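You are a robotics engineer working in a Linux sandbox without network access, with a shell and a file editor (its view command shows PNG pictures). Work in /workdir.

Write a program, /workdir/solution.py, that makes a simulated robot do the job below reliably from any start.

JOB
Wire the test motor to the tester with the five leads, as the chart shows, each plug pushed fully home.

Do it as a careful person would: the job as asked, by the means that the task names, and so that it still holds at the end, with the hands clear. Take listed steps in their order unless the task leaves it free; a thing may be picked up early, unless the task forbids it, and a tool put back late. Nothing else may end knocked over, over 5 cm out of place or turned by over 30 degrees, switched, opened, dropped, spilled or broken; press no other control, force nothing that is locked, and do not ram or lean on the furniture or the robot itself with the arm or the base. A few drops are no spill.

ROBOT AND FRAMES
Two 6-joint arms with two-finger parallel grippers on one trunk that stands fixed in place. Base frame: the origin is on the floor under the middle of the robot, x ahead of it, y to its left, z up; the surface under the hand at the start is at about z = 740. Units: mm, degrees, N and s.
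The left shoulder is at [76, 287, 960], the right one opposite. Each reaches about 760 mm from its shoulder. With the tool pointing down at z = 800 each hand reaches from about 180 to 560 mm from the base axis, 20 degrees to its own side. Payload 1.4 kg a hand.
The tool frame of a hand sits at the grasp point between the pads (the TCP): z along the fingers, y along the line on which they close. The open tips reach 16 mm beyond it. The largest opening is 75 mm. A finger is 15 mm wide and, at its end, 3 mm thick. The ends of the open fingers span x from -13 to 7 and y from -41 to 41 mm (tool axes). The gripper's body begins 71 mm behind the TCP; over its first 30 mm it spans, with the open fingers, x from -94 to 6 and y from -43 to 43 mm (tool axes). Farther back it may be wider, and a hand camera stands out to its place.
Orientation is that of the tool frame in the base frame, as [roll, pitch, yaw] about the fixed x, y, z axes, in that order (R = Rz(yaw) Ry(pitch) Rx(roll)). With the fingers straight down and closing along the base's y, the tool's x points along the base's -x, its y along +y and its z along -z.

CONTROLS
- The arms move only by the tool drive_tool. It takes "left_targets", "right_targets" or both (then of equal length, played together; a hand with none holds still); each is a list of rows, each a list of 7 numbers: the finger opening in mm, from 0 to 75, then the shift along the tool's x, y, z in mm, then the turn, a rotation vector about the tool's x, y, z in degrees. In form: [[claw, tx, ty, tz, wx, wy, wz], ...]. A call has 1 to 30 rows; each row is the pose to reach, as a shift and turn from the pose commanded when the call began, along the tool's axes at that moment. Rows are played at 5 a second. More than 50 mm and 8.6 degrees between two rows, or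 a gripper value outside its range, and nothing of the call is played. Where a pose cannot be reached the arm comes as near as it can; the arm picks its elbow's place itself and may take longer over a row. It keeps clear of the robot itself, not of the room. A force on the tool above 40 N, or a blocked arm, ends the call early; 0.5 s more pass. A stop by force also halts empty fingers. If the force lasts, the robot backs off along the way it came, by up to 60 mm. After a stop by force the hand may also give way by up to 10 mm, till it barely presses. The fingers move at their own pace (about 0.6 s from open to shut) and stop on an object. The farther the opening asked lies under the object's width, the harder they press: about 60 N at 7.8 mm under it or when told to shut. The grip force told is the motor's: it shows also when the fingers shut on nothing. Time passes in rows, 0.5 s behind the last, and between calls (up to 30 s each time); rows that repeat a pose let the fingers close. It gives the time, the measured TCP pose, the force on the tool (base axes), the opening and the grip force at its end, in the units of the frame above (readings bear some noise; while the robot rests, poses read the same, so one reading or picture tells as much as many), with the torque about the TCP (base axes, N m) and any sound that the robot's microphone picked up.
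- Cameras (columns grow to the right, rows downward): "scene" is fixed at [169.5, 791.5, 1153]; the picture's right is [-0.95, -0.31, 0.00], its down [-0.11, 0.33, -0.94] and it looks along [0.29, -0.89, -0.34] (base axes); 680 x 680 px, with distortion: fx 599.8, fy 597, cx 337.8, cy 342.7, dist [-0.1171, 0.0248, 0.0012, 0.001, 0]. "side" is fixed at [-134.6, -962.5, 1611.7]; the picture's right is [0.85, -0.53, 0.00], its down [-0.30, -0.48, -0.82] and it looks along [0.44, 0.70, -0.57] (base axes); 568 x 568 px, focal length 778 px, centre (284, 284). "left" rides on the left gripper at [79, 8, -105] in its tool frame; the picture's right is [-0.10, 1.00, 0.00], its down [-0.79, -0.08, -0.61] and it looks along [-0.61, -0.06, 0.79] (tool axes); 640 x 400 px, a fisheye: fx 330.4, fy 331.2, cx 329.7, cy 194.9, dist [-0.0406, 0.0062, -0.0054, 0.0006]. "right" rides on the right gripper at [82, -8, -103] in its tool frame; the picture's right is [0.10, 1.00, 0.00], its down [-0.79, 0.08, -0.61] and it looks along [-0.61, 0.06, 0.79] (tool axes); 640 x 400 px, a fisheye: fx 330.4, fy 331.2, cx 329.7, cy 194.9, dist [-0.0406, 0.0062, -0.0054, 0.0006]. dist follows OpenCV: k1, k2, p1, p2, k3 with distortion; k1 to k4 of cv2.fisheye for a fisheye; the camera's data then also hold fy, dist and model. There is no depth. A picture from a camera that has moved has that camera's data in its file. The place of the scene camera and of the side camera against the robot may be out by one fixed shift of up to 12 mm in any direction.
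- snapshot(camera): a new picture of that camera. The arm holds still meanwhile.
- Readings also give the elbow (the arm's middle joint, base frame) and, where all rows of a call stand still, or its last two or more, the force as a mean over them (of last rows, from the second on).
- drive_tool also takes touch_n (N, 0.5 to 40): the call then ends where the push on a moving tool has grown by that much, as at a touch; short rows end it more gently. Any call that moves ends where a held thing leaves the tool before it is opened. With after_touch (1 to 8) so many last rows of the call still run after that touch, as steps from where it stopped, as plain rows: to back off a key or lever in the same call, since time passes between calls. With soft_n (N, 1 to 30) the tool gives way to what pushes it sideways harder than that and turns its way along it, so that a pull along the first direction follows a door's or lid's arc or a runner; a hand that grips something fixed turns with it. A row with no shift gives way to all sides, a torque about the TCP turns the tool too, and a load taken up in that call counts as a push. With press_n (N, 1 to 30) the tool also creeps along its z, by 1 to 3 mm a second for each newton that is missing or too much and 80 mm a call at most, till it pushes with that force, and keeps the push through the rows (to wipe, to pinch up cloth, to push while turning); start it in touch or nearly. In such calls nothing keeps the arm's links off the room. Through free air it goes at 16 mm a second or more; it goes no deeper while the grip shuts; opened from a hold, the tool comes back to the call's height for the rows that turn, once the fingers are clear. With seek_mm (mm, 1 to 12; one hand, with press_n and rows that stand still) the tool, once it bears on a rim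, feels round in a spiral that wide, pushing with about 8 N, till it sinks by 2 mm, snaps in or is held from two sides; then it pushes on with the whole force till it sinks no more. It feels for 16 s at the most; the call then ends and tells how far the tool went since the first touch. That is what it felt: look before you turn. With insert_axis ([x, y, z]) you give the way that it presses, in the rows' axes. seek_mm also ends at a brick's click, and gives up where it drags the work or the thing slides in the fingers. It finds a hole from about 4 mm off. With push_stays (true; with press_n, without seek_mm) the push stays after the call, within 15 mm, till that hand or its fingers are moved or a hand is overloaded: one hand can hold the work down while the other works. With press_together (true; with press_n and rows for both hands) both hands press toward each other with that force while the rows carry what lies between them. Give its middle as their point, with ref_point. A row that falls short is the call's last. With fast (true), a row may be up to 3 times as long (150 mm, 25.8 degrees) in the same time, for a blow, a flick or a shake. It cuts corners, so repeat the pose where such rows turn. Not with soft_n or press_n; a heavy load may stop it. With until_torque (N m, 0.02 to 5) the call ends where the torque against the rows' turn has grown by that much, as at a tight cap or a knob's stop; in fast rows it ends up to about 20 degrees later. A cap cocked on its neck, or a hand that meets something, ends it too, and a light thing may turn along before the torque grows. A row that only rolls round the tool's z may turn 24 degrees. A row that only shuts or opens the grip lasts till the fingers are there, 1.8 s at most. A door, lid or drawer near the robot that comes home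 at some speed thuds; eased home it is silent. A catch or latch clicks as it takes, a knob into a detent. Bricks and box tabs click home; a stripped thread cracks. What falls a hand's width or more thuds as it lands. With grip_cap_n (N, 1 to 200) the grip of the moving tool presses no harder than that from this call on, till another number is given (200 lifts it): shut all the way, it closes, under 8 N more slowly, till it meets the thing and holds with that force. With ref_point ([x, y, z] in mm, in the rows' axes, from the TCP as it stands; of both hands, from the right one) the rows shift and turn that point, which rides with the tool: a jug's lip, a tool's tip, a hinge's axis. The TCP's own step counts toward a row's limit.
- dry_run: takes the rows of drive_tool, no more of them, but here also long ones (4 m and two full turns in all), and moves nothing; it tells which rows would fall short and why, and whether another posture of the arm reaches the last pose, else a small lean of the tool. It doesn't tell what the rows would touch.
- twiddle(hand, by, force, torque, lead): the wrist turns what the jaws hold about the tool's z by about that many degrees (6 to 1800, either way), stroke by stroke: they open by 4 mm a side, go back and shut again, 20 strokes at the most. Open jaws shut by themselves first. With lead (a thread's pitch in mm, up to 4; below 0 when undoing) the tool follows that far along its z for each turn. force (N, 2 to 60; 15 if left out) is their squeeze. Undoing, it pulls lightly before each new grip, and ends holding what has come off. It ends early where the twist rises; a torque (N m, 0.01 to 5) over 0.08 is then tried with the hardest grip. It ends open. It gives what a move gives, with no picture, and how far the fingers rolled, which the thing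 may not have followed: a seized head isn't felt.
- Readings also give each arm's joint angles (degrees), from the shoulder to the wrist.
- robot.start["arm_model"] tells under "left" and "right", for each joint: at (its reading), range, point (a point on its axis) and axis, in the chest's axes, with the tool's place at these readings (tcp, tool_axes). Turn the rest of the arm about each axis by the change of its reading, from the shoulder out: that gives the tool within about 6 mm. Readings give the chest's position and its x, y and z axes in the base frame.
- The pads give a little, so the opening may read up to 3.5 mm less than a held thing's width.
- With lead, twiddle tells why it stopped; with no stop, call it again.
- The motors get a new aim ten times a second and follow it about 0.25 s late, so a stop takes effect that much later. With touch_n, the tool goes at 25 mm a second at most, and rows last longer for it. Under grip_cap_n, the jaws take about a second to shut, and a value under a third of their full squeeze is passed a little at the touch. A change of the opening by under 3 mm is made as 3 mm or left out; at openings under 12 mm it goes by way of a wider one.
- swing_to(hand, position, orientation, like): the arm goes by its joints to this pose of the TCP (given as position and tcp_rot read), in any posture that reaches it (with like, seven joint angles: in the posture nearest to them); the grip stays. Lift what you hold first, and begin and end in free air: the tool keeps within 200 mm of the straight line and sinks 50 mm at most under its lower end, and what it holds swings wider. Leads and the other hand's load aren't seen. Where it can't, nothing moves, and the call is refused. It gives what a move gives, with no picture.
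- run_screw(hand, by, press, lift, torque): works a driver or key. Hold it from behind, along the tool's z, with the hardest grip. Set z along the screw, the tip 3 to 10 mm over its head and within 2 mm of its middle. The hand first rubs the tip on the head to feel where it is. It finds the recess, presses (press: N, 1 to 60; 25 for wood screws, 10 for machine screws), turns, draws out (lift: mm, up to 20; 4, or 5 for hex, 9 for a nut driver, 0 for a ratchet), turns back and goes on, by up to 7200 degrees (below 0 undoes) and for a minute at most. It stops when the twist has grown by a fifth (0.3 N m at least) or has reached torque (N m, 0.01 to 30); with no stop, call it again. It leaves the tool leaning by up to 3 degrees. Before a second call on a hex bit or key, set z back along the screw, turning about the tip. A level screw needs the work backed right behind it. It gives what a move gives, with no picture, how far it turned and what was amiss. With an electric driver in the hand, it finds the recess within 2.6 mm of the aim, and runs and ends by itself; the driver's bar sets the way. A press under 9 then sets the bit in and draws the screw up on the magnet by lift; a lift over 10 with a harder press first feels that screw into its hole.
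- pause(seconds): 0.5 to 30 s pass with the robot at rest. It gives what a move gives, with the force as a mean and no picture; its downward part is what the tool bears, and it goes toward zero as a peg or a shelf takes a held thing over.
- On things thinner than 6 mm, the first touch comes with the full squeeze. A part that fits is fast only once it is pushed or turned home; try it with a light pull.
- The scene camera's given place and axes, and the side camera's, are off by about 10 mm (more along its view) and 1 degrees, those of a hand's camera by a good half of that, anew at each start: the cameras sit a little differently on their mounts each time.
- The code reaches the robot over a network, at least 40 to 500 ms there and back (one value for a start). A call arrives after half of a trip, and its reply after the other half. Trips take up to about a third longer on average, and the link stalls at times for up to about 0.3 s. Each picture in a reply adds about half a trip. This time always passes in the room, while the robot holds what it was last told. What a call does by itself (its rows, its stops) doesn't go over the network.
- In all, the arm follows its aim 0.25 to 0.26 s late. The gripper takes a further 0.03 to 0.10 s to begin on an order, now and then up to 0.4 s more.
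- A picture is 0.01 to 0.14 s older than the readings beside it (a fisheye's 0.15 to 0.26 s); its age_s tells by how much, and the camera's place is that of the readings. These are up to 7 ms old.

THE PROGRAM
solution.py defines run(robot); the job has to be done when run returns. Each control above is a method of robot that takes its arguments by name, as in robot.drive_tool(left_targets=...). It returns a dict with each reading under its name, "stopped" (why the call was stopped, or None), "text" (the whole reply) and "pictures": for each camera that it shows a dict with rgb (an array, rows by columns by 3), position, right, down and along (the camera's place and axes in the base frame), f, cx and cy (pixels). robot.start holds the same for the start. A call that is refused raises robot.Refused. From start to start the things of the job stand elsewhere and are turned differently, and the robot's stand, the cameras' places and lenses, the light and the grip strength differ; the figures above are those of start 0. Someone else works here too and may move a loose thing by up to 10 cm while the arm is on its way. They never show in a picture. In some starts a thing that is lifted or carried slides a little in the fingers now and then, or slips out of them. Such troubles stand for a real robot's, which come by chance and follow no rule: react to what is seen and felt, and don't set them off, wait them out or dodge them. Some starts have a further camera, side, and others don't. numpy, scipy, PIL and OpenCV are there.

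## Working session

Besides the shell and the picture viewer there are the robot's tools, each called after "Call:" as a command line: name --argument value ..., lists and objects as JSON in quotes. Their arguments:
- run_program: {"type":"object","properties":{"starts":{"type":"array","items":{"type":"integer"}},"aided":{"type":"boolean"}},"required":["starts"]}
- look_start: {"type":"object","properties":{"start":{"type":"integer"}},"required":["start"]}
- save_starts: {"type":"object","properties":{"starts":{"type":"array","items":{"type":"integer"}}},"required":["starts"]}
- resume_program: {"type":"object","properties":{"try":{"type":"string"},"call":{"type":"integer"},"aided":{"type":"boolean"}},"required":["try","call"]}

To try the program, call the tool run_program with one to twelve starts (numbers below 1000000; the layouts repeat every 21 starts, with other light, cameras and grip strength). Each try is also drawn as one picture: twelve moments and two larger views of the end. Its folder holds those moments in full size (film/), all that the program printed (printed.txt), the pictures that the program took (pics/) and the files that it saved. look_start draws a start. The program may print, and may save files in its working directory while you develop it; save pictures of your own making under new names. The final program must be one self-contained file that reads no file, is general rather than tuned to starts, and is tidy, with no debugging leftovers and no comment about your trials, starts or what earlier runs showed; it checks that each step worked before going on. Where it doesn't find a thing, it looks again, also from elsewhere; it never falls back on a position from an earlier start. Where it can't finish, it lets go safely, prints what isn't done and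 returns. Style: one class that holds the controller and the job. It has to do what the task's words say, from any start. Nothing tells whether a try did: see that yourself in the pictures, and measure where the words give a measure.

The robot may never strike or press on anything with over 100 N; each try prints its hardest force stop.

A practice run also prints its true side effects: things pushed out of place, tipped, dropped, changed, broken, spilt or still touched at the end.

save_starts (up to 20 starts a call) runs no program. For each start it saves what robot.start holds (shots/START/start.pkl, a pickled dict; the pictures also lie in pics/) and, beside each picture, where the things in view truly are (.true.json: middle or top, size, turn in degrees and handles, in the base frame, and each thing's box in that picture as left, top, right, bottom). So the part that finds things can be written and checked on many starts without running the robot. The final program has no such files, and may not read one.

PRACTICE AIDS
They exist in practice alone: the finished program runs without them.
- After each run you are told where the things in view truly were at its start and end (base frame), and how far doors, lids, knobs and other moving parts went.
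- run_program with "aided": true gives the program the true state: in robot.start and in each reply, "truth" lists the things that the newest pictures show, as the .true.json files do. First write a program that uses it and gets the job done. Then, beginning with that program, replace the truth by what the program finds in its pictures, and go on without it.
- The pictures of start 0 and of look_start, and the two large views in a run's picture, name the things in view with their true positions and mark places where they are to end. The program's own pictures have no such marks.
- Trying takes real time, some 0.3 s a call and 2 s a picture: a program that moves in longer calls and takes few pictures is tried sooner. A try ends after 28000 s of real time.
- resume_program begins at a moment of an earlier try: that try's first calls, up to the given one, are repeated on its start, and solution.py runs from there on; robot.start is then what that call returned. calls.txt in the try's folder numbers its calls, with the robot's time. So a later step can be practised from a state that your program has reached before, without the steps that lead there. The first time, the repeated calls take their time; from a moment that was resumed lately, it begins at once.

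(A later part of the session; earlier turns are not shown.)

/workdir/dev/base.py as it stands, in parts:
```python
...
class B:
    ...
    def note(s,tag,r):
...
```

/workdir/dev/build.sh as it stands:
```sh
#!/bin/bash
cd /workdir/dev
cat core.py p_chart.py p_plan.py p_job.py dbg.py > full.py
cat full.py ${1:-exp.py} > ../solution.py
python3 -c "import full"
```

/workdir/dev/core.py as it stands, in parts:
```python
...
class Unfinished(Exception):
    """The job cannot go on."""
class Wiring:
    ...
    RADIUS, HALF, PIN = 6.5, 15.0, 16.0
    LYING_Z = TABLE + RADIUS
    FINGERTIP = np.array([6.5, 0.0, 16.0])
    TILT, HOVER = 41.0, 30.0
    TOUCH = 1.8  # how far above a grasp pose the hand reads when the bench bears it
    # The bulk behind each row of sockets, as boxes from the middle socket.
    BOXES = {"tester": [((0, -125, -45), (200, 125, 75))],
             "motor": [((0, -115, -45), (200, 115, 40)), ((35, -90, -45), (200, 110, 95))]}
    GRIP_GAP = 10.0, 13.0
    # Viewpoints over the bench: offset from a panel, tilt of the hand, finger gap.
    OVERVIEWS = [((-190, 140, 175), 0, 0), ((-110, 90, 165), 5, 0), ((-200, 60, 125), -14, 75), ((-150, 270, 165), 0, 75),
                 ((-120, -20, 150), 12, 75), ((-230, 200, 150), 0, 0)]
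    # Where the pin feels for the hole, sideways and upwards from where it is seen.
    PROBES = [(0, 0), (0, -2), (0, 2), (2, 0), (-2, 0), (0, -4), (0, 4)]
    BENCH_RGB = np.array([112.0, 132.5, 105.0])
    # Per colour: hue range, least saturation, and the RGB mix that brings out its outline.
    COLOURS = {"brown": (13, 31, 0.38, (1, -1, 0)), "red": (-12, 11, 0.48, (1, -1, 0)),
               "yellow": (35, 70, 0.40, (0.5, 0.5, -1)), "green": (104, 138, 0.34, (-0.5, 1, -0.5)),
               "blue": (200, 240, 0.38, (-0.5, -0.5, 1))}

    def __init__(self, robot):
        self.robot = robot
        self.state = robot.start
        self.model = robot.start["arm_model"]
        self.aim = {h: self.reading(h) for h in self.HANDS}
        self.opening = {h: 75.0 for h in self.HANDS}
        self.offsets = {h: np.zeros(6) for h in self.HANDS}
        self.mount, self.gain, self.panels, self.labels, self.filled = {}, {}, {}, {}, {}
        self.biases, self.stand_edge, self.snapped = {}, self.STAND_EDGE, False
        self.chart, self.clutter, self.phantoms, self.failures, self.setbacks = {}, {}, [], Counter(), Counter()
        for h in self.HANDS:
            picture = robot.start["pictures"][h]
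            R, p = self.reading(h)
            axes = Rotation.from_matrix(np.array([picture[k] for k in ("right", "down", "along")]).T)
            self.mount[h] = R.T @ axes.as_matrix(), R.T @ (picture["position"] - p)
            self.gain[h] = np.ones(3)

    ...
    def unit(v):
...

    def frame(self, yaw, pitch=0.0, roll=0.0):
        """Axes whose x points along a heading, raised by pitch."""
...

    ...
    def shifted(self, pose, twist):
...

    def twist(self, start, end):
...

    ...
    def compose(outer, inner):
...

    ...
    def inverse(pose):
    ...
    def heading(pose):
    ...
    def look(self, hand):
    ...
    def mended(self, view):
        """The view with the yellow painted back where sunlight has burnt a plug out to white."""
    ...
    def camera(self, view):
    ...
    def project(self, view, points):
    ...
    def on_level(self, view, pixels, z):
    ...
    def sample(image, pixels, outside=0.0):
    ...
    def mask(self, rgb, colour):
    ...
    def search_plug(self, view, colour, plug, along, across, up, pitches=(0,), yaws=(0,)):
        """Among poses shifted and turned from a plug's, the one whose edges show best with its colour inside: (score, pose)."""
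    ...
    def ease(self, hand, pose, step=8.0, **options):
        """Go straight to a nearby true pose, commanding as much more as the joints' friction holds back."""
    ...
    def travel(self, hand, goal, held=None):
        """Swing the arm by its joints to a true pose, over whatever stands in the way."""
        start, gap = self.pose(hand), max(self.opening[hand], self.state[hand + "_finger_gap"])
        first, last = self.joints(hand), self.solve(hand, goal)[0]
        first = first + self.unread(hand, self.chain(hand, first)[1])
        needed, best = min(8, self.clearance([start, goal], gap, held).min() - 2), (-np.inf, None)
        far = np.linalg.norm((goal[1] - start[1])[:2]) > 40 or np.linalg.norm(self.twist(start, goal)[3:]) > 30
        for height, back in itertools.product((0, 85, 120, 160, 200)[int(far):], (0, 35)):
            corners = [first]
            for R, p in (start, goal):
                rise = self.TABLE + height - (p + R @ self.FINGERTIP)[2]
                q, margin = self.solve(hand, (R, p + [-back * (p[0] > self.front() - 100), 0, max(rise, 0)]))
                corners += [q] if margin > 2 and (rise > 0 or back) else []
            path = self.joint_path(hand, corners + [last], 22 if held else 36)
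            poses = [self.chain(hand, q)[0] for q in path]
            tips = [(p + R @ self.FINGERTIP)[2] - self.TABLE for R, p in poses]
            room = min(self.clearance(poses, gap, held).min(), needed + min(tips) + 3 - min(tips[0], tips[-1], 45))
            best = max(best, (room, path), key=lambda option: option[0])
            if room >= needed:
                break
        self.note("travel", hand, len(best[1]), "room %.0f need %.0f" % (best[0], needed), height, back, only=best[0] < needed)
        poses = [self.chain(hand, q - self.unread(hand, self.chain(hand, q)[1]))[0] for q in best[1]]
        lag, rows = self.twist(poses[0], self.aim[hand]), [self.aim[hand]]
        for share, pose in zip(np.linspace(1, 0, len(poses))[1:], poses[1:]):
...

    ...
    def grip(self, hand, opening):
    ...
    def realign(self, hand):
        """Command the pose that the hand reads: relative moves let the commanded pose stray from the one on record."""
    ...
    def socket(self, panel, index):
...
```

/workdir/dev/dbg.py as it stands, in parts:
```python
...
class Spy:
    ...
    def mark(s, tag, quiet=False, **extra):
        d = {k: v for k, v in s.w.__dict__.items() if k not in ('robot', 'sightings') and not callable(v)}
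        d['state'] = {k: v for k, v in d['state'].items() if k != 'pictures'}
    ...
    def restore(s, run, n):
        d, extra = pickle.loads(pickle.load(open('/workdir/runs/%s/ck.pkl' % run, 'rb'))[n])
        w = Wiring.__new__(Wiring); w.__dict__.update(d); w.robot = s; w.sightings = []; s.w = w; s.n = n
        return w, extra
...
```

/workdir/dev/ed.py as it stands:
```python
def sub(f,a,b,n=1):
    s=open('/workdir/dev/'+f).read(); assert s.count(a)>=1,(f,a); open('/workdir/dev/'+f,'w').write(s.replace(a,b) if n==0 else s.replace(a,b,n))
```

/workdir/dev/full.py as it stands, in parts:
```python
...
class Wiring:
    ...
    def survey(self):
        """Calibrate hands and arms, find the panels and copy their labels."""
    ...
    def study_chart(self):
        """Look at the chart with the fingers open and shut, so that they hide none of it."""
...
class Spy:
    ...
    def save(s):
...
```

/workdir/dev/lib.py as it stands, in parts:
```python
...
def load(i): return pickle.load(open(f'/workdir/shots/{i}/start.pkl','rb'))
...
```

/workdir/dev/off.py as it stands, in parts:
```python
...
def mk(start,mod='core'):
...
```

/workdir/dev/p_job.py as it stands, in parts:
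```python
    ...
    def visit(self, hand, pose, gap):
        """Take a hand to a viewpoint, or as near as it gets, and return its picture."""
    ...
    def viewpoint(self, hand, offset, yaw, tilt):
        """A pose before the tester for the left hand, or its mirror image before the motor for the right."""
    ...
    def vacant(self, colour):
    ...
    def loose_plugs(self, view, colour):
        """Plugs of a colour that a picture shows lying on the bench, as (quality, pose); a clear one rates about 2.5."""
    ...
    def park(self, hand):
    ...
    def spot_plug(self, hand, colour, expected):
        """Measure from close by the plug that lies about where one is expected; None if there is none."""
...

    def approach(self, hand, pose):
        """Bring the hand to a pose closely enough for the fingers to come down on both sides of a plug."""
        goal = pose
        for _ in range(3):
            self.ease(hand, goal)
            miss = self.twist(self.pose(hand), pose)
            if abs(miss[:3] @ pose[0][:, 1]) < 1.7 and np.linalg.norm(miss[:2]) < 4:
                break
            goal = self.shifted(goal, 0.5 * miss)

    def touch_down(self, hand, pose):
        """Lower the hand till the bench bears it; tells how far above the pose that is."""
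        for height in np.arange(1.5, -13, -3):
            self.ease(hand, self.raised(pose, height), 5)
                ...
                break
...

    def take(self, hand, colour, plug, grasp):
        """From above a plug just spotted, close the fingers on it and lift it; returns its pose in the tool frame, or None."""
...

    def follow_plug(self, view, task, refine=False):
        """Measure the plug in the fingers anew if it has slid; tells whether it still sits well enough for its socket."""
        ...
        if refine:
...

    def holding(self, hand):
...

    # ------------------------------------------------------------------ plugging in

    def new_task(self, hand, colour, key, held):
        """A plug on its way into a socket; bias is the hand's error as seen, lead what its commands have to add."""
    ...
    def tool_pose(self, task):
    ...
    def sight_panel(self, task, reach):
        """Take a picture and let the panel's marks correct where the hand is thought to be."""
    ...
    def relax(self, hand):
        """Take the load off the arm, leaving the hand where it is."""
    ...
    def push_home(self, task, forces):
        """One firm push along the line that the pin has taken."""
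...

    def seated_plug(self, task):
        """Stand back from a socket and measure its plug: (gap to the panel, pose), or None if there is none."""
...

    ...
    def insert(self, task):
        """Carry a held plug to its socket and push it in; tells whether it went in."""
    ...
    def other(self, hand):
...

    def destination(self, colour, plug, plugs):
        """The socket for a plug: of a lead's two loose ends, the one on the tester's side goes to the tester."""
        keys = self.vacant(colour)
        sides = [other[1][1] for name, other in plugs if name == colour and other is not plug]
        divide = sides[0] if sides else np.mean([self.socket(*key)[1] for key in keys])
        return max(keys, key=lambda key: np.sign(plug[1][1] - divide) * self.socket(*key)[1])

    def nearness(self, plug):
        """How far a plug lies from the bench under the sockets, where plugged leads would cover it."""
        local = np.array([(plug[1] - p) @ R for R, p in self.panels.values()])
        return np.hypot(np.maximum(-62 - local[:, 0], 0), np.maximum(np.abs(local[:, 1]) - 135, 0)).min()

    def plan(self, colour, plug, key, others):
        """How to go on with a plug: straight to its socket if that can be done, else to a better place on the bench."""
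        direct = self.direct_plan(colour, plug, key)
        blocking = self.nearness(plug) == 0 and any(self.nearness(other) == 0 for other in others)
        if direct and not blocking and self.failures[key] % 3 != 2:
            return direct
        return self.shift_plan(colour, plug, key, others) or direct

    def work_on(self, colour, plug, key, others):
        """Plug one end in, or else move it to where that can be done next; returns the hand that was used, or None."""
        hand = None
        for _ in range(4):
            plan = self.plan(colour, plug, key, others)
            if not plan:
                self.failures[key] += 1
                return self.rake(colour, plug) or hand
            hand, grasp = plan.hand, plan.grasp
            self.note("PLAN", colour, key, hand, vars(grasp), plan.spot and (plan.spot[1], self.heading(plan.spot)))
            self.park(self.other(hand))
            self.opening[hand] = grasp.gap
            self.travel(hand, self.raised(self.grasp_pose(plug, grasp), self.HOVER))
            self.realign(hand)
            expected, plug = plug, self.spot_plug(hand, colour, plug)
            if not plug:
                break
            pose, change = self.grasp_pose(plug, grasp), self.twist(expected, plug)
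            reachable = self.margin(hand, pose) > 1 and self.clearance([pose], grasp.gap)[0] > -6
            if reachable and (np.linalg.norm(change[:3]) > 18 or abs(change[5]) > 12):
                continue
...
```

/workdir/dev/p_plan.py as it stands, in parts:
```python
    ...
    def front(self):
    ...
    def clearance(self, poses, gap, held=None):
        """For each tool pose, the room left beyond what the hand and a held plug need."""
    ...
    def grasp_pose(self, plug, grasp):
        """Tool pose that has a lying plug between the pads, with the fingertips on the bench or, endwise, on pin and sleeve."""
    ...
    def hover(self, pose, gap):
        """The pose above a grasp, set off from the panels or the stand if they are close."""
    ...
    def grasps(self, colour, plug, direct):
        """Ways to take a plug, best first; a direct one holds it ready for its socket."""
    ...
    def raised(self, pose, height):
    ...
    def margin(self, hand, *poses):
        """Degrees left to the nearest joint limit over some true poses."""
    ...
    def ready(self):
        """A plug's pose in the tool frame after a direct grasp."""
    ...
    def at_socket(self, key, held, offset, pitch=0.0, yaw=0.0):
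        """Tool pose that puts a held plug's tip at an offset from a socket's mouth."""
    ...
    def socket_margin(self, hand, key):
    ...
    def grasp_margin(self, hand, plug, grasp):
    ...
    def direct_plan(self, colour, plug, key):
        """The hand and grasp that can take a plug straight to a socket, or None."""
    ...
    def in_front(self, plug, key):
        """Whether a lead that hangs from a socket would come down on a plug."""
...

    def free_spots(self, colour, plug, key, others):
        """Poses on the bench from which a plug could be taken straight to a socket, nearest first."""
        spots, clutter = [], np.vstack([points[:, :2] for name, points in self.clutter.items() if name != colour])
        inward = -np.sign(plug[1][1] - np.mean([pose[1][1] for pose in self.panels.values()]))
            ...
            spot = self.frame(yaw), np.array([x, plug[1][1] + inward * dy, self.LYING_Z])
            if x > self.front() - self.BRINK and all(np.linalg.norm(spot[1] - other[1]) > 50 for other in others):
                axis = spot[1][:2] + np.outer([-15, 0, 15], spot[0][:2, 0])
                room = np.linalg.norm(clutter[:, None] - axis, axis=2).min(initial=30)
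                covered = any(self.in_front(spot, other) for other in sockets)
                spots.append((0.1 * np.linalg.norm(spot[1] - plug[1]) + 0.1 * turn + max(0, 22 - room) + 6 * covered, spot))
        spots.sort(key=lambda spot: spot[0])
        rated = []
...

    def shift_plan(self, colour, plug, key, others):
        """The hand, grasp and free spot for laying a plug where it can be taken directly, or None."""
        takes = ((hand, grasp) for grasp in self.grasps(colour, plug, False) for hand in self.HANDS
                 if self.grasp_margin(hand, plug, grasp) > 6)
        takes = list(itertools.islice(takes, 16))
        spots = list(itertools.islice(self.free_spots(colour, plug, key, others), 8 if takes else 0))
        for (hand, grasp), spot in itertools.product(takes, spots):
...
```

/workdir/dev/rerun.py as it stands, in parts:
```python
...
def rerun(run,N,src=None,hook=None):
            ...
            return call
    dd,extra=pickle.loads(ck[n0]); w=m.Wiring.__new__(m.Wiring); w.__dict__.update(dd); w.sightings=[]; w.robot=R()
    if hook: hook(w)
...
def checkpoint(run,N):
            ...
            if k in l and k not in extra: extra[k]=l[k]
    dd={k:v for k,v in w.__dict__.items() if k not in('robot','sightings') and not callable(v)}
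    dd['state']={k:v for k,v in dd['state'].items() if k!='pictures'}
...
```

View /workdir/view/a.png

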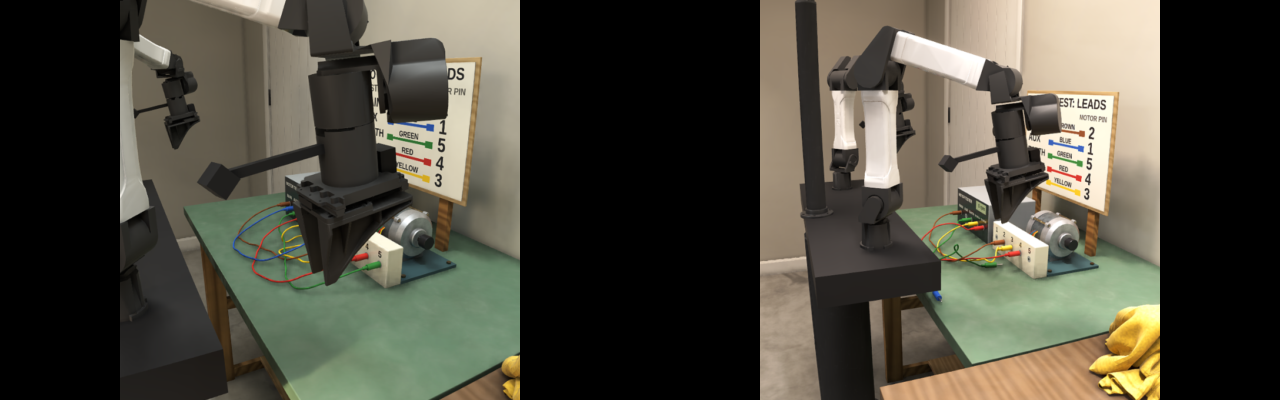

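```bash
cd /workdir/dev; cat > e2.py <<'E'
from ed import sub
P,J,C='p_plan.py','p_job.py','core.py'
s=open(J).read()
def cut(s,a,b,new):
    i=s.index('    def %s('%a); j=s.index(b if b.startswith('    #') else '    def %s('%b) if b else len(s)
    return s[:i]+new+s[j:]
s=cut(s,'scan','park','''    def lead_points(self, view, colour):
        """Where a picture shows a lead: on the bench, or arching down to it from a socket."""
        pixels = np.argwhere(self.mask(view.rgb, colour))[:, ::-1]
        points = self.on_level(view, pixels, self.TABLE + 3)
        for height, key in itertools.product(range(10, 46, 7), (key for key in self.filled if self.filled[key] == colour)):
            higher = self.on_level(view, pixels, self.TABLE + height)
            hanging = np.linalg.norm((higher - self.socket(*key))[:, :2], axis=1) < 170 - 2.3 * height
            points[hanging] = higher[hanging]
        return points[np.linalg.norm(points - self.camera(view)[1], axis=1) < 440]

    def scan(self, first):
        """Look over the bench till all loose plugs are accounted for; returns them as (colour, pose)."""
        found = {colour: self.sightings.get(colour, []) for colour in self.chart if self.vacant(colour)}
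        clutter = {colour: [] for colour in self.COLOURS}
        for offset, tilt, gap in self.OVERVIEWS:
            for hand in sorted(self.HANDS, key=lambda hand: hand != first):
                view = self.mended(self.visit(hand, self.viewpoint(hand, offset, 0, tilt), gap))
                for colour, plugs in found.items():
                    merged = []
                    for quality, plug in sorted(plugs + self.loose_plugs(view, colour), key=lambda entry: -entry[0]):
                        if all(np.linalg.norm(plug[1] - other[1]) > 45 for _, other in merged):
                            merged.append((quality, plug))
                    found[colour] = merged[:len(self.vacant(colour))]
                for colour, points in clutter.items():
                    points.append(self.lead_points(view, colour))
            if sum(quality > self.SURE for plugs in found.values() for quality, _ in plugs) >= 10 - len(self.filled):
                break
        self.clutter = {colour: np.unique(np.round(np.vstack(points) / 4), axis=0) * 4 for colour, points in clutter.items()}
        self.note("scan", len(points), *["%s %.2f %s" % (c, q, self.describe(c, p)) for c, plugs in found.items() for q, p in plugs])
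        self.sightings = {colour: [(min(quality, self.SURE + 0.05), plug) for quality, plug in plugs if quality > 1.9]
                          for colour, plugs in found.items()}
        return [(colour, plug, quality) for colour, plugs in found.items() for quality, plug in plugs]

''')
s=s.replace('returns them as (colour, pose)."""\n        found','returns them as (colour, pose, quality)."""\n        found')
s=cut(s,'approach','touch_down','''    def approach(self, hand, pose):
        """Bring the hand to a pose closely enough for the fingers to pass on both sides of a plug; tells whether nothing stopped it."""
        goal = pose
        for _ in range(3):
            if not self.ease(hand, goal):
                return False
            miss = self.twist(self.pose(hand), pose)
            if abs(miss[:3] @ pose[0][:, 1]) < 1.7 and np.linalg.norm(miss[:2]) < 4:
                break
            goal = self.shifted(goal, 0.5 * miss)
        return True

''')
s=cut(s,'take','gripped','''    def take(self, hand, plug, grasp):
        """From above a plug just spotted, close the fingers on it and lift it; returns its pose in the tool frame, or None."""
        ray = plug[1] - self.compose(self.pose(hand), self.mount[hand])[1]
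        pose, held = self.grasp_pose(plug, grasp), None
        if self.approach(hand, self.raised(pose, 17)):
            sunk = min(self.touch_down(hand, pose) - self.TOUCH, 2)
            plug = plug[0], plug[1] + ray * sunk / ray[2]
            if abs(sunk / ray[2]) * np.linalg.norm(ray[:2]) > 4:
                self.ease(hand, self.raised(pose, sunk + 8))
                pose = self.grasp_pose(plug, grasp)
                self.approach(hand, self.raised(pose, 8))
                self.touch_down(hand, pose)
            self.grip(hand, 2 * self.HALF - 6 if grasp.endwise else self.SHUT)
            held = self.compose(self.inverse(self.pose(hand)), plug)
            self.note("gap", self.state[hand + "_finger_gap"], self.describe_held(self.straightened(held)))
            if not self.holding(hand, grasp.endwise):
                self.grip(hand, grasp.gap)
                held = None
        self.ease(hand, self.hover(pose, grasp.gap))
        return held

''')
s=cut(s,'gripped','follow_plug','''    def straightened(self, held):
        """A plug's pose in the tool frame once the pads have centred it."""
        axis = self.unit(held[0][:, 0] * [1, 0, 1])
        return np.c_[axis, [0, 1, 0], np.cross(axis, [0, 1, 0])], held[1] * [1, 0, 1]

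''')
s=cut(s,'holding','    # ------------------------------------------------------------------ plugging','''    def holding(self, hand, endwise=False):
        width = 2 * (self.HALF if endwise else self.RADIUS)
        return width - 3 < self.state[hand + "_finger_gap"] < width + 2 * endwise

    def lay_down(self, hand, held, spot, grasp):
        pose = self.grasp_pose(spot, grasp)
        self.travel(hand, self.hover(pose, grasp.gap), held)
        self.ease(hand, self.raised(pose, 6), 6)
        self.touch_down(hand, pose)
        self.grip(hand, max(grasp.gap, 26))
        self.ease(hand, self.hover(pose, grasp.gap))

''')
s=cut(s,'seated_plug','insert','''    def seat_gap(self, view, colour, home):
        """How far a plug in a socket stands off its home, from where its colour ends: (gap, how well it shows)."""
        R = home[0]
        score, plug = self.search_plug(view, colour, home, np.arange(-16, 3.1, 0.5), (-0.7, 0, 0.7), [0])
        eye, steps = R.T @ (self.camera(view)[1] - plug[1]), np.arange(-6, 6.01, 0.1)
        rim = [[(self.HALF + step, 6.3 * np.cos(angle), 6.3 * np.sin(angle)) for step in steps]
               for angle in np.arctan2(eye[2], eye[1]) + np.radians([-30, -15, 0, 15, 30])]
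        profile = self.sample(view.rgb, self.project(view, rim @ R.T + plug[1])).mean(axis=0) @ self.COLOURS[colour][3]
        end = steps[np.argmax(profile < (profile[:25].mean() + profile[-30:].mean()) / 2)]
        return (home[1] - plug[1]) @ R[:, 0] - end - 0.3, score

    def seated_plug(self, task):
        """Stand back from a socket and measure the gap between its plug and the panel; None if no plug is in it."""
        hand, R, mouth = task.hand, self.panels[task.key[0]][0], self.socket(*task.key)
        task.held, best = None, (None, 0.42)
        for tilt, back, above in ((20, 38, 45), (30, 30, 50), (self.TILT, 25, 45), (12, 55, 55)):
            tool = self.tool(self.heading((R, mouth)), tilt)
            pose = tool, mouth + R @ [-back, 0, above] - tool @ self.FINGERTIP
            if self.margin(hand, pose) < 5:
                continue
            if np.linalg.norm(self.pose(hand)[1] - pose[1]) > 75 or self.pose(hand)[1][2] > pose[1][2] - 25:
                self.travel(hand, pose)
            self.ease(hand, self.shifted(pose, -task.bias * [1, 1, 1, 0, 0, 0]), 14)
            view = self.sight_panel(task, 10)
            gap, score = self.seat_gap(view, task.colour, (R, mouth - self.HALF * R[:, 0]))
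            self.note("seat", task.key, task.colour, tilt, len(view.marks), "%.2f" % score, gap,
                      self.describe(task.colour, (R, mouth - (self.HALF + gap) * R[:, 0])))
            if len(view.marks) >= 3 and score > best[1]:
                best = gap, score
            if best[1] > 0.62 or len(view.marks) >= 3 and score < 0.25:
                break
        return best[0]

    def secure(self, task):
        """See that a socket's plug is fully home, and take hold again to push it there if it is not; tells whether it is."""
        for attempt in range(4):
            gap = self.seated_plug(task)
            if gap is None:
                self.filled.pop(task.key, None)
                return False
            self.filled[task.key] = task.colour
            if gap < 0.8 + 0.35 * attempt or attempt == 3:
                return gap < 1.9
            self.realign(task.hand)
            task.lead = np.zeros(6)
            for rise in (17, 17, -1):
                pose = self.at_socket(task.key, self.ready(), (self.PIN - gap, 0, rise))
                self.ease(task.hand, self.shifted(pose, -task.bias), 6)
            self.grip(task.hand, self.SHUT)
            if self.holding(task.hand):
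                plug = self.compose(self.at_socket(task.key, self.ready(), (self.PIN - gap, 0, 0)), self.ready())
                task.held = self.straightened(self.compose(self.inverse(self.tool_pose(task)), plug))
                self.push_home(task, (2, 4, 8, 12, 16, 20, 24, 24 + 2 * attempt))
            self.grip(task.hand, 26)

''')
s=cut(s,'destination',None,'''    def destination(self, colour, plug, plugs):
        """The socket for a plug: of a lead's two loose ends, the one on the tester's side goes to the tester."""
        keys = self.vacant(colour)
        sides = [other[1][1] for name, other, _ in plugs if name == colour and other is not plug]
        divide = sides[0] if sides else np.mean([self.socket(*key)[1] for key in keys])
        return max(keys, key=lambda key: np.sign(plug[1][1] - divide) * self.socket(*key)[1])

    def urgency(self, job):
        """Sorting key: first the plugs that could slip under the stand, be covered by plugged leads, or fall off the bench."""
        (x, y, _), depth = job.plug[1], self.front() - job.plug[1][0]
        inside = self.socket("motor", 4)[1] - 40 < y < self.socket("tester", 0)[1] + 40
        rank = 0 if x < self.stand_edge + 45 else 1 + job.blocked if inside else 3 if depth > self.BRINK else 4
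        return job.quality < 1.9, self.failures[job.key] // 3, rank, depth if rank else x

    def jobs(self, plugs):
        """What is to be done with each loose plug, the most urgent first."""
        jobs = [SimpleNamespace(colour=colour, plug=plug, quality=quality, key=self.destination(colour, plug, plugs),
                                others=[other for _, other, seen in plugs if other is not plug and seen > 1.9])
                for colour, plug, quality in plugs]
        for job in jobs:
            job.blocked = any(self.in_front(other, job.key) for other in job.others)
        return sorted((job for job in jobs if self.failures[job.key] < 12), key=self.urgency)

    def plan(self, job):
        """How to go on with a plug: straight to its socket if that can be done well, else to a better place on the bench."""
        direct = self.direct_plan(job.colour, job.plug, job.key)
        in_the_way = job.blocked and job.key not in self.shifted_ends
        if direct and direct.cost < 14 and not in_the_way:
            return direct
        shift = self.shift_plan(job.colour, job.plug, job.key, job.others)
        return shift if shift and (not direct or shift.cost < direct.cost - 5 + 12 * in_the_way) else direct

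    def work_on(self, job):
        """Plug one end in, or else move it to where that can be done next; returns the hand that was used, or None."""
        hand, colour, key = None, job.colour, job.key
        self.sightings[colour] = [(self.SURE - 0.1, plug) for _, plug in self.sightings[colour] if plug is not job.plug]
        for _ in range(4):
            plan = self.plan(job)
            if not plan:
                break
            hand, grasp = plan.hand, plan.grasp
            self.note("PLAN", colour, key, hand, vars(grasp), plan.spot and (plan.spot[1], self.heading(plan.spot)), job.blocked)
            self.park(self.other(hand))
            self.opening[hand] = grasp.gap
            self.travel(hand, self.hover(self.grasp_pose(job.plug, grasp), grasp.gap))
            self.realign(hand)
            plug = self.spot_plug(hand, colour, job.plug)
            if not plug:
                break
            pose, change, job.plug = self.grasp_pose(plug, grasp), self.twist(job.plug, plug), plug
            feasible = self.margin(hand, pose) > 1 and self.clearance([pose], grasp.gap)[0] > -4
            if not feasible or np.linalg.norm(change[:3]) > 18 or abs(change[5]) > 12:
                continue
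            if self.carry(job, plan):
                return hand
            self.setbacks[hand, key] += 1
            self.missed.append(pose)
            break
        self.failures[key] += 1
        return hand

    def carry(self, job, plan):
        """Take the plug under the hand and bring it where the plan says; tells whether it got there."""
        hand, grasp = plan.hand, plan.grasp
        held = self.take(hand, job.plug, grasp)
        if not held:
            return False
        if plan.spot:
            self.lay_down(hand, held, plan.spot, grasp)
            self.shifted_ends[job.key] += 1
            self.failures[job.key] += self.shifted_ends[job.key] > 2
            return True
        task = self.new_task(hand, job.colour, job.key, self.straightened(held))
        if self.follow_plug(self.look(hand), task, True) and self.insert(task):
            self.relax(hand)
            self.grip(hand, 26)
            self.filled[job.key] = job.colour
            self.secure(task)
        elif self.state[hand + "_finger_gap"] > self.SHUT + 2:
            self.lay_down(hand, held, job.plug, grasp)
        return job.key in self.filled

    def inspect(self):
        """Look at every socket, and push home any plug that has come loose; returns the sockets that are not done."""
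        undone = []
        for key, colour in sorted(((key, colour) for colour, keys in self.chart.items() for key in keys),
                                  key=lambda entry: self.socket(*entry[0])[1]):
            hand = max(self.HANDS, key=lambda hand: self.socket_margin(hand, key))
            self.park(self.other(hand))
            self.opening[hand] = 26
            if not self.secure(self.new_task(hand, colour, key, None)):
                undone.append(key)
        self.park(hand)
        return undone

    def wire(self, hand="left"):
        """Plug in one end after another; returns the sockets that are not done."""
        idle = 0
        for _ in range(60):
            used = None
            if len(self.filled) < 10:
                self.note("MARK", hand)
                used = next(filter(None, map(self.work_on, self.jobs(self.scan(hand)))), None)
                hand = used or hand
            if not used:
                self.note("MARK", hand)
                undone, idle, self.sightings = self.inspect(), idle + 1, {}
                if not undone or idle == 4:
                    return undone
        return self.inspect()
''')
open(J,'w').write(s)
sub(C,'    GRIP_GAP = 10.0, 13.0\n','    SHUT = 4.0  # an opening that grips a plug fully but cannot clamp a lead\n    SURE = 2.1  # the quality from which a sighting is surely a plug\n')
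sub(C,'''[((-190, 140, 175), 0, 0), ((-110, 90, 165), 5, 0), ((-200, 60, 125), -14, 75), ((-150, 270, 165), 0, 75),
                 ((-120, -20, 150), 12, 75), ((-230, 200, 150), 0, 0)]''','''[((-190, 140, 175), 0, 12), ((-110, 90, 165), 5, 12), ((-200, 60, 125), -14, 75), ((-150, 270, 165), 0, 75),
                 ((-120, -20, 150), 12, 75), ((-230, 200, 150), 0, 12)]''')
sub(C,'''        self.chart, self.clutter, self.phantoms, self.failures, self.setbacks = {}, {}, [], Counter(), Counter()
''','''        self.chart, self.clutter, self.sightings, self.phantoms, self.missed = {}, {}, {}, [], []
        self.failures, self.setbacks, self.shifted_ends = Counter(), Counter(), Counter()
''')
sub(C,'needed, best = min(8, ','needed, best = min(12, ')
E
python3 e2.py; sed -i "s/('robot', 'sightings')/('robot',)/; s/ w.sightings = \[\];//" dbg.py; sed -i "s/ w.sightings=\[\];//; s/not in('robot','sightings')/not in('robot',)/" rerun.py off.py; ./build.sh
cat > t_plan.py <<'E'
from off import *
import time
L=pickle.load(open('layouts.pkl','rb')); P=pickle.load(open('panels.pkl','rb')); P[6]=(582,-15); P[20]=(532,135); P[3]=(432,35)
chart={'brown':(0,1),'blue':(1,0),'green':(2,4),'red':(3,3),'yellow':(4,2)}
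for k in map(int,sys.argv[1:]):
    w=mk(load(k),'full'); w.clutter={c:np.zeros((0,3)) for c in chart}; w.chart={c:[('tester',a),('motor',b)] for c,(a,b) in chart.items()}
    w.panels={'tester':(np.eye(3),np.array([P[k][0],P[k][1],785.])),'motor':(np.eye(3),np.array([P[k][0],P[k][1]-273,785.]))}
    pl=[(c,(w.frame(h),np.array([p[0],p[1],746.5])),2.5) for c,p,h in L[k][1]]
    out=[]; t=time.time()
    while pl:
        j=w.jobs(pl)[0]; s=w.plan(j); p=j.plug; c=j.colour
        pl=[e for e in pl if e[1] is not p]
        if not s: out.append('[%s %d,%d NONE]'%(c,p[1][0]-P[k][0],p[1][1])); continue
        if s.spot:
            g=s.grasp; out.append('[%s%s %d,%d: '%(c[:3],'B'*j.blocked,p[1][0]-P[k][0],p[1][1])+'%s sw%d t%d r%d s%d c%d->%d,%d,%d]'%(s.hand[0],g.swivel,g.tilt,g.roll,g.slide,s.cost,s.spot[1][0]-P[k][0],s.spot[1][1],w.heading(s.spot)))
            pl.append((c,s.spot,2.5)); w.shifted_ends[j.key]+=1
            if w.shifted_ends[j.key]>3: pl.pop()
        else:
            w.filled[j.key]=c; out.append('%s%s%s%d/c%d'%('' if (s.hand=='left')==(j.key[0]=='tester') else 'x','B'*j.blocked,s.hand[0],s.grasp.swivel,s.cost))
    print(k,'%.0fs'%(time.time()-t),*out,flush=True)
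E
(timeout 570 python3 t_plan.py 2 3 5 11 6 14 16 18 19 20 > /tmp/a.txt 2>&1 &  timeout 570 python3 t_plan.py 0 1 4 7 8 9 10 12 13 15 17 > /tmp/b.txt 2>&1; wait); cat /tmp/a.txt /tmp/b.txt | cut -c1-600
```

```text
2 6s [blu -253,103: l sw-90 t-25 r0 s0 c24->-170,43,92] [redB -231,-338: r sw155 t-25 r0 s0 c9->-170,-338,-83] [blu -227,-445: r sw0 t15 r-24 s0 c12->-150,-475,-87] [bro -29,-304: r sw25 t41 r12 s0 c11->-70,-304,-85] r0/c6 xr0/c1 xr0/c1 xr0/c1 r0/c7 r12/c7 xr0/c1 r0/c4 xr0/c1 r0/c7
3 7s [red -249,-443: r sw90 t-25 r0 s0 c20->-170,-443,-94] [blu -229,-350: r sw0 t15 r-24 s0 c12->-170,-350,-98] [redB -212,104: l sw180 t15 r-12 s0 c6->-170,104,85] xr0/c1 r12/c3 [broB -45,19: r sw0 t15 r-12 s0 c6->-70,49,92] xr0/c1 [broB -70,49: r sw0 t15 r0 s0 c0->-90,49,92] [greB -87,160: r sw0 t15 r0 s0 c0->-90,160,96] xBr-12/c3 xr-12/c3 r0/c5 r12/c9 r0/c6 xr0/c1 r0/c7
5 2s [blu -253,-364: r sw90 t-25 r0 s0 c24->-170,-364,-92] [bluB -247,184: l sw-90 t-25 r0 s0 c14->-170,284,90] [gre -37,118: l sw155 t-25 r0 s0 c6->-70,178,85] r0/c6 r24/c8 r0/c1 xr0/c1 xr0/c1 r0/c7 xr0/c1 xr0/c1 r0/c7 xr0/c1
11 3s [blu -239,-469: r sw90 t-18 r0 s0 c14->-170,-469,-92] [bluB -224,78: r sw0 t15 r24 s0 c12->-170,78,90] r12/c8 xr0/c1 xr0/c1 xr0/c1 r0/c7 [gre -4,-507: r sw0 t-10 r0 s0 c1->-70,-507,-85] l-24/c10 r0/c5 r12/c9 r0/c4 xr0/c1
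6 3s l-24/c5 r12/c5 r0/c1 r0/c1 r24/c5 xr0/c1 xr0/c1 l0/c1 r12/c3 [yel -203,313: l sw0 t15 r0 s0 c0->-210,283,102] xr-24/c5
14 2s [bro -10,-330: r sw0 t15 r24 s5 c23->-70,-390,-81] [gre -33,76: l sw155 t-10 r12 s0 c11->-70,76,90] xr0/c1 xr0/c1 r12/c3 xr0/c1 r0/c1 xr0/c1 r12/c3 r24/c5 l-24/c5 r0/c1
16 2s [bro -13,-332: r sw90 t48 r0 s0 c17->-70,-392,-85] xr0/c1 xr0/c1 xr0/c1 r12/c3 xr0/c1 [bro -21,215: l sw180 t41 r0 s0 c1->-70,215,87] r24/c5 r24/c6 l-12/c3 r0/c1 r0/c1
18 1s r0/c1 [gre -13,-292: r sw0 t15 r24 s5 c19->-70,-352,-85] r12/c3 xr0/c1 r12/c4 r12/c3 l-12/c3 r0/c1 l-12/c3 l0/c1 xr0/c1
19 1s l0/c1 [gre -32,188: l sw-25 t41 r-12 s0 c11->-70,188,92] l-24/c5 xl0/c1 xr-12/c3 xl0/c1 r12/c3 l0/c1 l0/c1 xl0/c1 r0/c2
20 2s xr0/c1 xr0/c1 [broB -37,144: l sw180 t15 r12 s0 c9->-90,144,90] [greB -71,208: l sw0 t15 r0 s0 c0->-70,268,87] l-24/c5 l-24/c5 xl0/c1 r12/c3 r0/c1 l-24/c6 r0/c1 r0/c2
0 2s r0/c1 r0/c2 r24/c5 r24/c5 [blu -249,81: r sw0 t15 r0 s0 c0->-210,81,53] l0/c4 l-12/c3 r0/c1 l0/c3 l0/c1 l0/c2
1 2s [gre -46,137: l sw0 t-25 r0 s0 c3->-70,137,94] xr0/c1 r24/c5 r0/c1 xr0/c1 r0/c1 xr0/c1 [gre -4,-410: r sw0 t-10 r0 s0 c1->-70,-410,-85] l0/c1 r12/c3 xr0/c1 r0/c1
4 2s xl0/c1 [broB -50,110: r sw0 t15 r-12 s0 c6->-70,110,87] [greB -65,191: l sw0 t15 r0 s0 c0->-70,221,87] Bl-24/c6 l0/c1 r0/c1 l-24/c7 r0/c1 r0/c1 xr0/c1 r0/c4 xr0/c1
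7 1s r12/c4 l-24/c5 xl0/c1 r24/c6 l-24/c8 [yel -23,322: l sw0 t-25 r0 s0 c3->-70,322,90] r12/c3 l-12/c3 l0/c1 r0/c1 l0/c1
8 1s [gre -26,-201: l sw25 t41 r12 s0 c11->-70,-231,-87] r12/c3 xl0/c1 xr0/c1 l-24/c7 r24/c5 l-24/c5 l0/c1 r0/c2 r0/c1 l0/c1
9 1s r12/c3 xr0/c1 xl0/c1 [yelB -47,-183: r sw205 t-10 r0 s0 c5->-70,-183,-83] Br12/c4 r12/c5 l-12/c3 l-12/c3 l0/c1 r0/c1 l0/c1
10 2s r12/c3 [yel -28,-308: r sw0 t15 r12 s0 c10->-70,-308,-79] r0/c1 r12/c3 r24/c5 xr12/c10 r0/c1 l0/c1 [gre -48,177: l sw0 t-10 r0 s0 c1->-70,177,83] l-24/c5 xr-12/c3 xr0/c1
12 3s [red -41,25: r sw0 t15 r-12 s0 c6->-70,-5,87] xr0/c1 xr0/c1 r0/c1 xr0/c1 r0/c1 [gre -6,-490: r sw25 t15 r0 s0 c4->-70,-460,-81] r0/c1 r12/c3 xr0/c1 r0/c1 xr0/c1
13 4s [bro -42,211: l sw0 t-25 r0 s0 c2->-70,211,90] l-12/c3 r12/c3 r24/c5 xr0/c1 [blu -253,201: r sw0 t15 r0 s0 c0->-210,171,62] l0/c2 r0/c1 [gre 15,299: l sw180 t15 r0 s0 c0->-70,299,74] [bro -38,-334: r sw0 t-10 r0 s0 c1->-70,-364,-92] l0/c1 r12/c3 r0/c1 xr0/c1
15 3s [gre -36,-238: r sw180 t15 r-12 s0 c6->-70,-298,-94] r12/c3 l-24/c7 r12/c4 [red -186,-184: l sw0 t15 r0 s0 c0->-190,-184,-72] r12/c5 xr0/c1 [gre 11,307: l sw180 t15 r0 s0 c0->-70,277,77] l0/c1 l0/c1 r0/c1 l-12/c3 r0/c1
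17 1s xl0/c1 r24/c5 xr0/c1 [blu -248,267: l sw0 t15 r0 s5 c5->-210,267,90] l-24/c5 xl0/c1 l-12/c3 l-12/c3 xl12/c3 l0/c1 xl0/c1
```

```bash
cd /workdir/dev; cat > e3.py <<'E'
from ed import sub
P,J,C='p_plan.py','p_job.py','core.py'
sub(P,'''    def free_spots(self, colour, plug, key, others):
        """Poses on the bench from which a plug could be taken straight to a socket, nearest first."""
''','''    def free_spots(self, job):
        """Poses on the bench from which a job's plug could be taken straight to its socket, nearest first."""
        colour, plug, key = job.colour, job.plug, job.key
''')
sub(P,'''for other in others):
                axis''','''for other in job.others):
                axis''')
sub(P,'''                covered = any(self.in_front(spot, other) for other in sockets)
                spots.append((0.1 * np.linalg.norm(spot[1] - plug[1]) + 0.1 * turn + max(0, 22 - room) + 6 * covered, spot))
''','''                covered = sum(self.in_front(spot, other) * (16 if other in job.rivals else 4) for other in sockets)
                spots.append((0.1 * np.linalg.norm(spot[1] - plug[1]) + 0.1 * turn + max(0, 22 - room) + covered, spot))
''')
sub(P,'''    def shift_plan(self, colour, plug, key, others):''','''    def shift_plan(self, job):''')
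sub(P,'''self.grasps(colour, plug, False) for hand in self.HANDS
                 if self.grasp_margin(hand, plug, grasp) > 6)''','''self.grasps(job.colour, job.plug, False) for hand in self.HANDS
                 if self.grasp_margin(hand, job.plug, grasp) > 6)''')
sub(P,'self.free_spots(colour, plug, key, others)','self.free_spots(job)')
sub(J,'self.shift_plan(job.colour, job.plug, job.key, job.others)','self.shift_plan(job)')
sub(J,'''        (x, y, _), depth = job.plug[1], self.front() - job.plug[1][0]
        inside = self.socket("motor", 4)[1] - 40 < y < self.socket("tester", 0)[1] + 40
        rank = 0 if x < self.stand_edge + 45 else 1 + job.blocked if inside else 3 if depth > self.BRINK else 4
''','''        x, depth = job.plug[1][0], self.front() - job.plug[1][0]
        rank = 0 if x < self.stand_edge + 45 else 1 + job.blocked if self.inside(job.plug) else 3 if depth > self.BRINK else 4
''')
sub(J,'''    def urgency(self, job):''','''    def inside(self, plug):
        """Whether a plug lies within the span of the sockets."""
        return self.socket("motor", 4)[1] - 40 < plug[1][1] < self.socket("tester", 0)[1] + 40

    def urgency(self, job):''')
sub(J,'''for other in job.others)
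        return sorted''','''for other in job.others)
            job.rivals = [other.key for other in jobs if other is not job and self.inside(other.plug)]
        return sorted''')
sub(J,'in_the_way = job.blocked and job.key not in self.shifted_ends','in_the_way = job.blocked and any(self.in_front(job.plug, key) for key in job.rivals) and not self.shifted_ends[job.key]')
E
python3 e3.py; ./build.sh; python3 t_plan.py 3 4 9 20 | cut -c1-500
```

```text
3 5s [red -249,-443: r sw90 t-25 r0 s0 c20->-170,-443,-94] [blu -229,-350: r sw0 t15 r-24 s0 c12->-170,-350,-98] [redB -212,104: l sw180 t15 r-12 s0 c6->-170,104,85] xr0/c1 r12/c3 [broB -45,19: r sw0 t15 r-12 s0 c6->-70,79,92] xr0/c1 xr-24/c13 xr0/c1 r0/c5 r12/c9 r0/c6 xr0/c1 r0/c7
4 1s xl0/c1 [broB -50,110: r sw0 t15 r-12 s0 c6->-70,140,87] xr0/c1 Bl-24/c9 l0/c1 r0/c1 r0/c1 r0/c1 xr0/c1 r0/c4 xr0/c1
9 1s r12/c3 xr0/c1 xl0/c1 [yelB -47,-183: r sw205 t-10 r0 s0 c5->-170,-183,-83] r12/c5 r12/c6 l-12/c3 l-12/c3 l0/c1 r0/c1 l0/c1
20 1s xr0/c1 xr0/c1 [broB -37,144: l sw180 t15 r12 s0 c9->-110,244,90] l-12/c3 l-12/c3 l-24/c5 xl0/c1 r12/c3 r0/c1 r0/c1 r0/c2
```

```bash
cd /workdir/dev; cat > e_lim.py <<'E'
LIMIT=3
def run(robot):
    robot=Spy(robot); w=Wiring(robot); robot.w=w
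    scan=w.scan; n=[0]
    def limited(h):
        n[0]+=1; r=scan(h)
        if n[0]>LIMIT: raise Unfinished('limit')
        return r
    w.scan=limited
    try:
        w.survey(); w.study_chart()
        print('undone',w.wire(),dict(w.failures))
    except Unfinished as e: print(e)
    finally:
        print(len(w.filled),'filled'); robot.save()
E
./build.sh e_lim.py
```

```text
(no output)
```

Call:
run_program --starts '[2,5,16,14]' --aided true

```text
start 2: the program ran to its end; ended at 157 s after 88 calls; force stops 0; side effects: none; picture: runs/027_start2/film.png
truly, at the start (base frame, mm): brown lead middle [378.0, -31.0, 742.0]; brown plug middle [352.0, 242.0, 746.0], turned -19.0 degrees; brown plug middle [403.0, -304.0, 746.0], turned -32.0 degrees; blue lead middle [192.0, -171.0, 742.0]; blue plug middle [179.0, 103.0, 746.0], turned -9.0 degrees; blue plug middle [205.0, -445.0, 746.0], turned -148.0 degrees; green lead middle [364.0, -182.0, 742.0]; green plug middle [353.0, 92.0, 746.0], turned -6.0 degrees; green plug middle [375.0, -456.0, 746.0], turned -160.0 degrees; red lead middle [250.0, -74.0, 743.0]; red plug middle [258.0, 199.0, 746.0], turned -178.0 degrees; red plug middle [201.0, -338.0, 750.0], turned -37.0 degrees; yellow lead middle [264.0, -164.0, 743.0]; yellow plug middle [288.0, 107.0, 746.0], turned -7.0 degrees; yellow plug middle [246.0, -435.0, 746.0], turned -19.0 degrees
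truly, at the end (base frame, mm): brown lead middle [378.0, -31.0, 742.0]; brown plug middle [352.0, 242.0, 746.0], turned -19.0 degrees; brown plug middle [403.0, -304.0, 746.0], turned -32.0 degrees; blue lead middle [268.0, -122.0, 744.0]; blue plug middle [241.0, 147.0, 747.0], turned -178.0 degrees; blue plug middle [275.0, -391.0, 746.0], turned -11.0 degrees; green lead middle [364.0, -182.0, 742.0]; green plug middle [353.0, 92.0, 746.0], turned -6.0 degrees; green plug middle [375.0, -456.0, 746.0], turned -160.0 degrees; red lead middle [282.0, -93.0, 742.0]; red plug middle [258.0, 177.0, 747.0], turned -1.0 degrees; red plug middle [310.0, -357.0, 747.0], turned 168.0 degrees; yellow lead middle [269.0, -165.0, 743.0]; yellow plug middle [288.0, 107.0, 746.0], turned -167.0 degrees; yellow plug middle [246.0, -437.0, 747.0], turned -2.0 degrees; yellow t-shirt middle [425.0, -786.0, 775.0], its own corners (two of the hem, then the upper outer ends) [[430.0, -706.0, 742.0], [448.0, -782.0, 741.0], [327.0, -803.0, 741.0], [498.0, -726.0, 743.0]], the middle of its top edge [372.0, -878.0, 742.0], 17% lying open
limit
0 filled

start 5: the program ran to its end; ended at 155 s after 90 calls; force stops 0; side effects: none; picture: runs/027_start5/film.png
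truly, at the start (base frame, mm): brown lead middle [314.0, -15.0, 743.0]; brown plug middle [307.0, 252.0, 746.0], turned 1.0 degrees; brown plug middle [303.0, -282.0, 746.0], turned 173.0 degrees; blue lead middle [182.0, -90.0, 742.0]; blue plug middle [185.0, 184.0, 746.0], turned -15.0 degrees; blue plug middle [179.0, -364.0, 746.0], turned -164.0 degrees; green lead middle [370.0, -152.0, 744.0]; green plug middle [395.0, 118.0, 746.0], turned -4.0 degrees; green plug middle [342.0, -421.0, 746.0], turned 180.0 degrees; red lead middle [249.0, -149.0, 742.0]; red plug middle [246.0, 125.0, 746.0], turned -172.0 degrees; red plug middle [253.0, -423.0, 746.0], turned -154.0 degrees; yellow lead middle [294.0, -52.0, 745.0]; yellow plug middle [253.0, 210.0, 746.0], turned 179.0 degrees; yellow plug middle [370.0, -310.0, 747.0], turned 9.0 degrees
truly, at the end (base frame, mm): brown lead middle [314.0, -15.0, 743.0]; brown plug middle [307.0, 252.0, 746.0], turned 1.0 degrees; brown plug middle [303.0, -282.0, 747.0], turned 172.0 degrees; blue lead middle [257.0, 43.0, 745.0]; blue plug middle [273.0, 310.0, 747.0], turned -3.0 degrees; blue plug middle [267.0, -227.0, 746.0], turned 175.0 degrees; green lead middle [346.0, -95.0, 743.0]; green plug middle [362.0, 176.0, 746.0], turned -10.0 degrees; green plug middle [341.0, -367.0, 747.0], turned 177.0 degrees; red lead middle [249.0, -149.0, 742.0]; red plug middle [245.0, 125.0, 747.0], turned -180.0 degrees; red plug middle [253.0, -423.0, 746.0], turned -150.0 degrees; yellow lead middle [294.0, -50.0, 745.0]; yellow plug middle [252.0, 215.0, 747.0], turned 177.0 degrees; yellow plug middle [365.0, -312.0, 747.0], turned 6.0 degrees; yellow t-shirt middle [425.0, -736.0, 775.0], its own corners (two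 of the hem, then the upper outer ends) [[430.0, -656.0, 742.0], [448.0, -732.0, 741.0], [327.0, -753.0, 741.0], [498.0, -676.0, 743.0]], the middle of its top edge [372.0, -828.0, 742.0], 17% lying open
limit
0 filled

start 16: the program ran to its end; ended at 202 s after 101 calls; force stops 0; side effects: none; picture: runs/027_start16/film.png
truly, at the start (base frame, mm): brown lead middle [507.0, -58.0, 742.0]; brown plug middle [511.0, 215.0, 746.0], turned -19.0 degrees; brown plug middle [519.0, -332.0, 746.0], turned -19.0 degrees; blue lead middle [330.0, -205.0, 742.0]; blue plug middle [316.0, 68.0, 746.0], turned -11.0 degrees; blue plug middle [344.0, -479.0, 746.0], turned -161.0 degrees; green lead middle [473.0, -162.0, 742.0]; green plug middle [446.0, 111.0, 746.0], turned -3.0 degrees; green plug middle [500.0, -435.0, 746.0], turned -158.0 degrees; red lead middle [279.0, -30.0, 742.0]; red plug middle [277.0, 244.0, 746.0], turned -44.0 degrees; red plug middle [281.0, -304.0, 746.0], turned -144.0 degrees; yellow lead middle [395.0, -160.0, 742.0]; yellow plug middle [399.0, 114.0, 746.0], turned -164.0 degrees; yellow plug middle [389.0, -434.0, 746.0], turned -13.0 degrees
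truly, at the end (base frame, mm): brown lead middle [481.0, -122.0, 743.0]; brown plug middle [508.0, 149.0, 747.0], turned -4.0 degrees; brown plug middle [459.0, -393.0, 747.0], turned -1.0 degrees; blue lead middle [330.0, -205.0, 742.0]; blue plug middle [316.0, 68.0, 746.0], turned -11.0 degrees; blue plug middle [344.0, -479.0, 746.0], turned -161.0 degrees; green lead middle [458.0, -162.0, 750.0]; green plug middle [519.0, 35.0, 785.0], turned -86.0 degrees; green plug middle [498.0, -427.0, 747.0], turned 5.0 degrees; red lead middle [279.0, -30.0, 742.0]; red plug middle [277.0, 244.0, 746.0], turned -44.0 degrees; red plug middle [281.0, -304.0, 746.0], turned -144.0 degrees; yellow lead middle [395.0, -160.0, 742.0]; yellow plug middle [399.0, 114.0, 746.0], turned -169.0 degrees; yellow plug middle [389.0, -434.0, 746.0], turned -13.0 degrees; yellow t-shirt middle [525.0, -736.0, 775.0], its own corners (two of the hem, then the upper outer ends) [[530.0, -656.0, 742.0], [548.0, -732.0, 741.0], [427.0, -753.0, 741.0], [598.0, -676.0, 743.0]], the middle of its top edge [472.0, -828.0, 742.0], 17% lying open
limit
1 filled

start 14: the program ran to its end; ended at 196 s after 112 calls; force stops 0; side effects: none; picture: runs/027_start14/film.png
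truly, at the start (base frame, mm): brown lead middle [462.0, -63.0, 743.0]; brown plug middle [414.0, 206.0, 746.0], turned -1.0 degrees; brown plug middle [522.0, -330.0, 746.0], turned -177.0 degrees; blue lead middle [292.0, -169.0, 742.0]; blue plug middle [282.0, 105.0, 746.0], turned -12.0 degrees; blue plug middle [302.0, -442.0, 746.0], turned -162.0 degrees; green lead middle [495.0, -198.0, 742.0]; green plug middle [499.0, 76.0, 746.0], turned -7.0 degrees; green plug middle [491.0, -472.0, 746.0], turned -165.0 degrees; red lead middle [319.0, 21.0, 742.0]; red plug middle [286.0, 293.0, 746.0], turned -37.0 degrees; red plug middle [352.0, -251.0, 746.0], turned -137.0 degrees; yellow lead middle [371.0, -144.0, 742.0]; yellow plug middle [368.0, 130.0, 746.0], turned -162.0 degrees; yellow plug middle [373.0, -418.0, 746.0], turned -11.0 degrees
truly, at the end (base frame, mm): brown lead middle [439.0, -119.0, 742.0]; brown plug middle [421.0, 152.0, 747.0], turned 4.0 degrees; brown plug middle [465.0, -390.0, 746.0], turned -4.0 degrees; blue lead middle [292.0, -169.0, 742.0]; blue plug middle [282.0, 105.0, 746.0], turned -12.0 degrees; blue plug middle [302.0, -442.0, 746.0], turned -162.0 degrees; green lead middle [449.0, -173.0, 750.0]; green plug middle [519.0, 35.0, 785.0], turned -68.0 degrees; green plug middle [485.0, -442.0, 747.0], turned 9.0 degrees; red lead middle [319.0, 21.0, 742.0]; red plug middle [286.0, 293.0, 746.0], turned -37.0 degrees; red plug middle [352.0, -251.0, 746.0], turned -137.0 degrees; yellow lead middle [371.0, -144.0, 742.0]; yellow plug middle [368.0, 130.0, 746.0], turned -162.0 degrees; yellow plug middle [373.0, -418.0, 746.0], turned -11.0 degrees; yellow t-shirt middle [525.0, -736.0, 775.0], its own corners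 (two of the hem, then the upper outer ends) [[530.0, -656.0, 742.0], [548.0, -732.0, 741.0], [427.0, -753.0, 741.0], [598.0, -676.0, 743.0]], the middle of its top edge [472.0, -828.0, 742.0], 17% lying open
limit
1 filled
```

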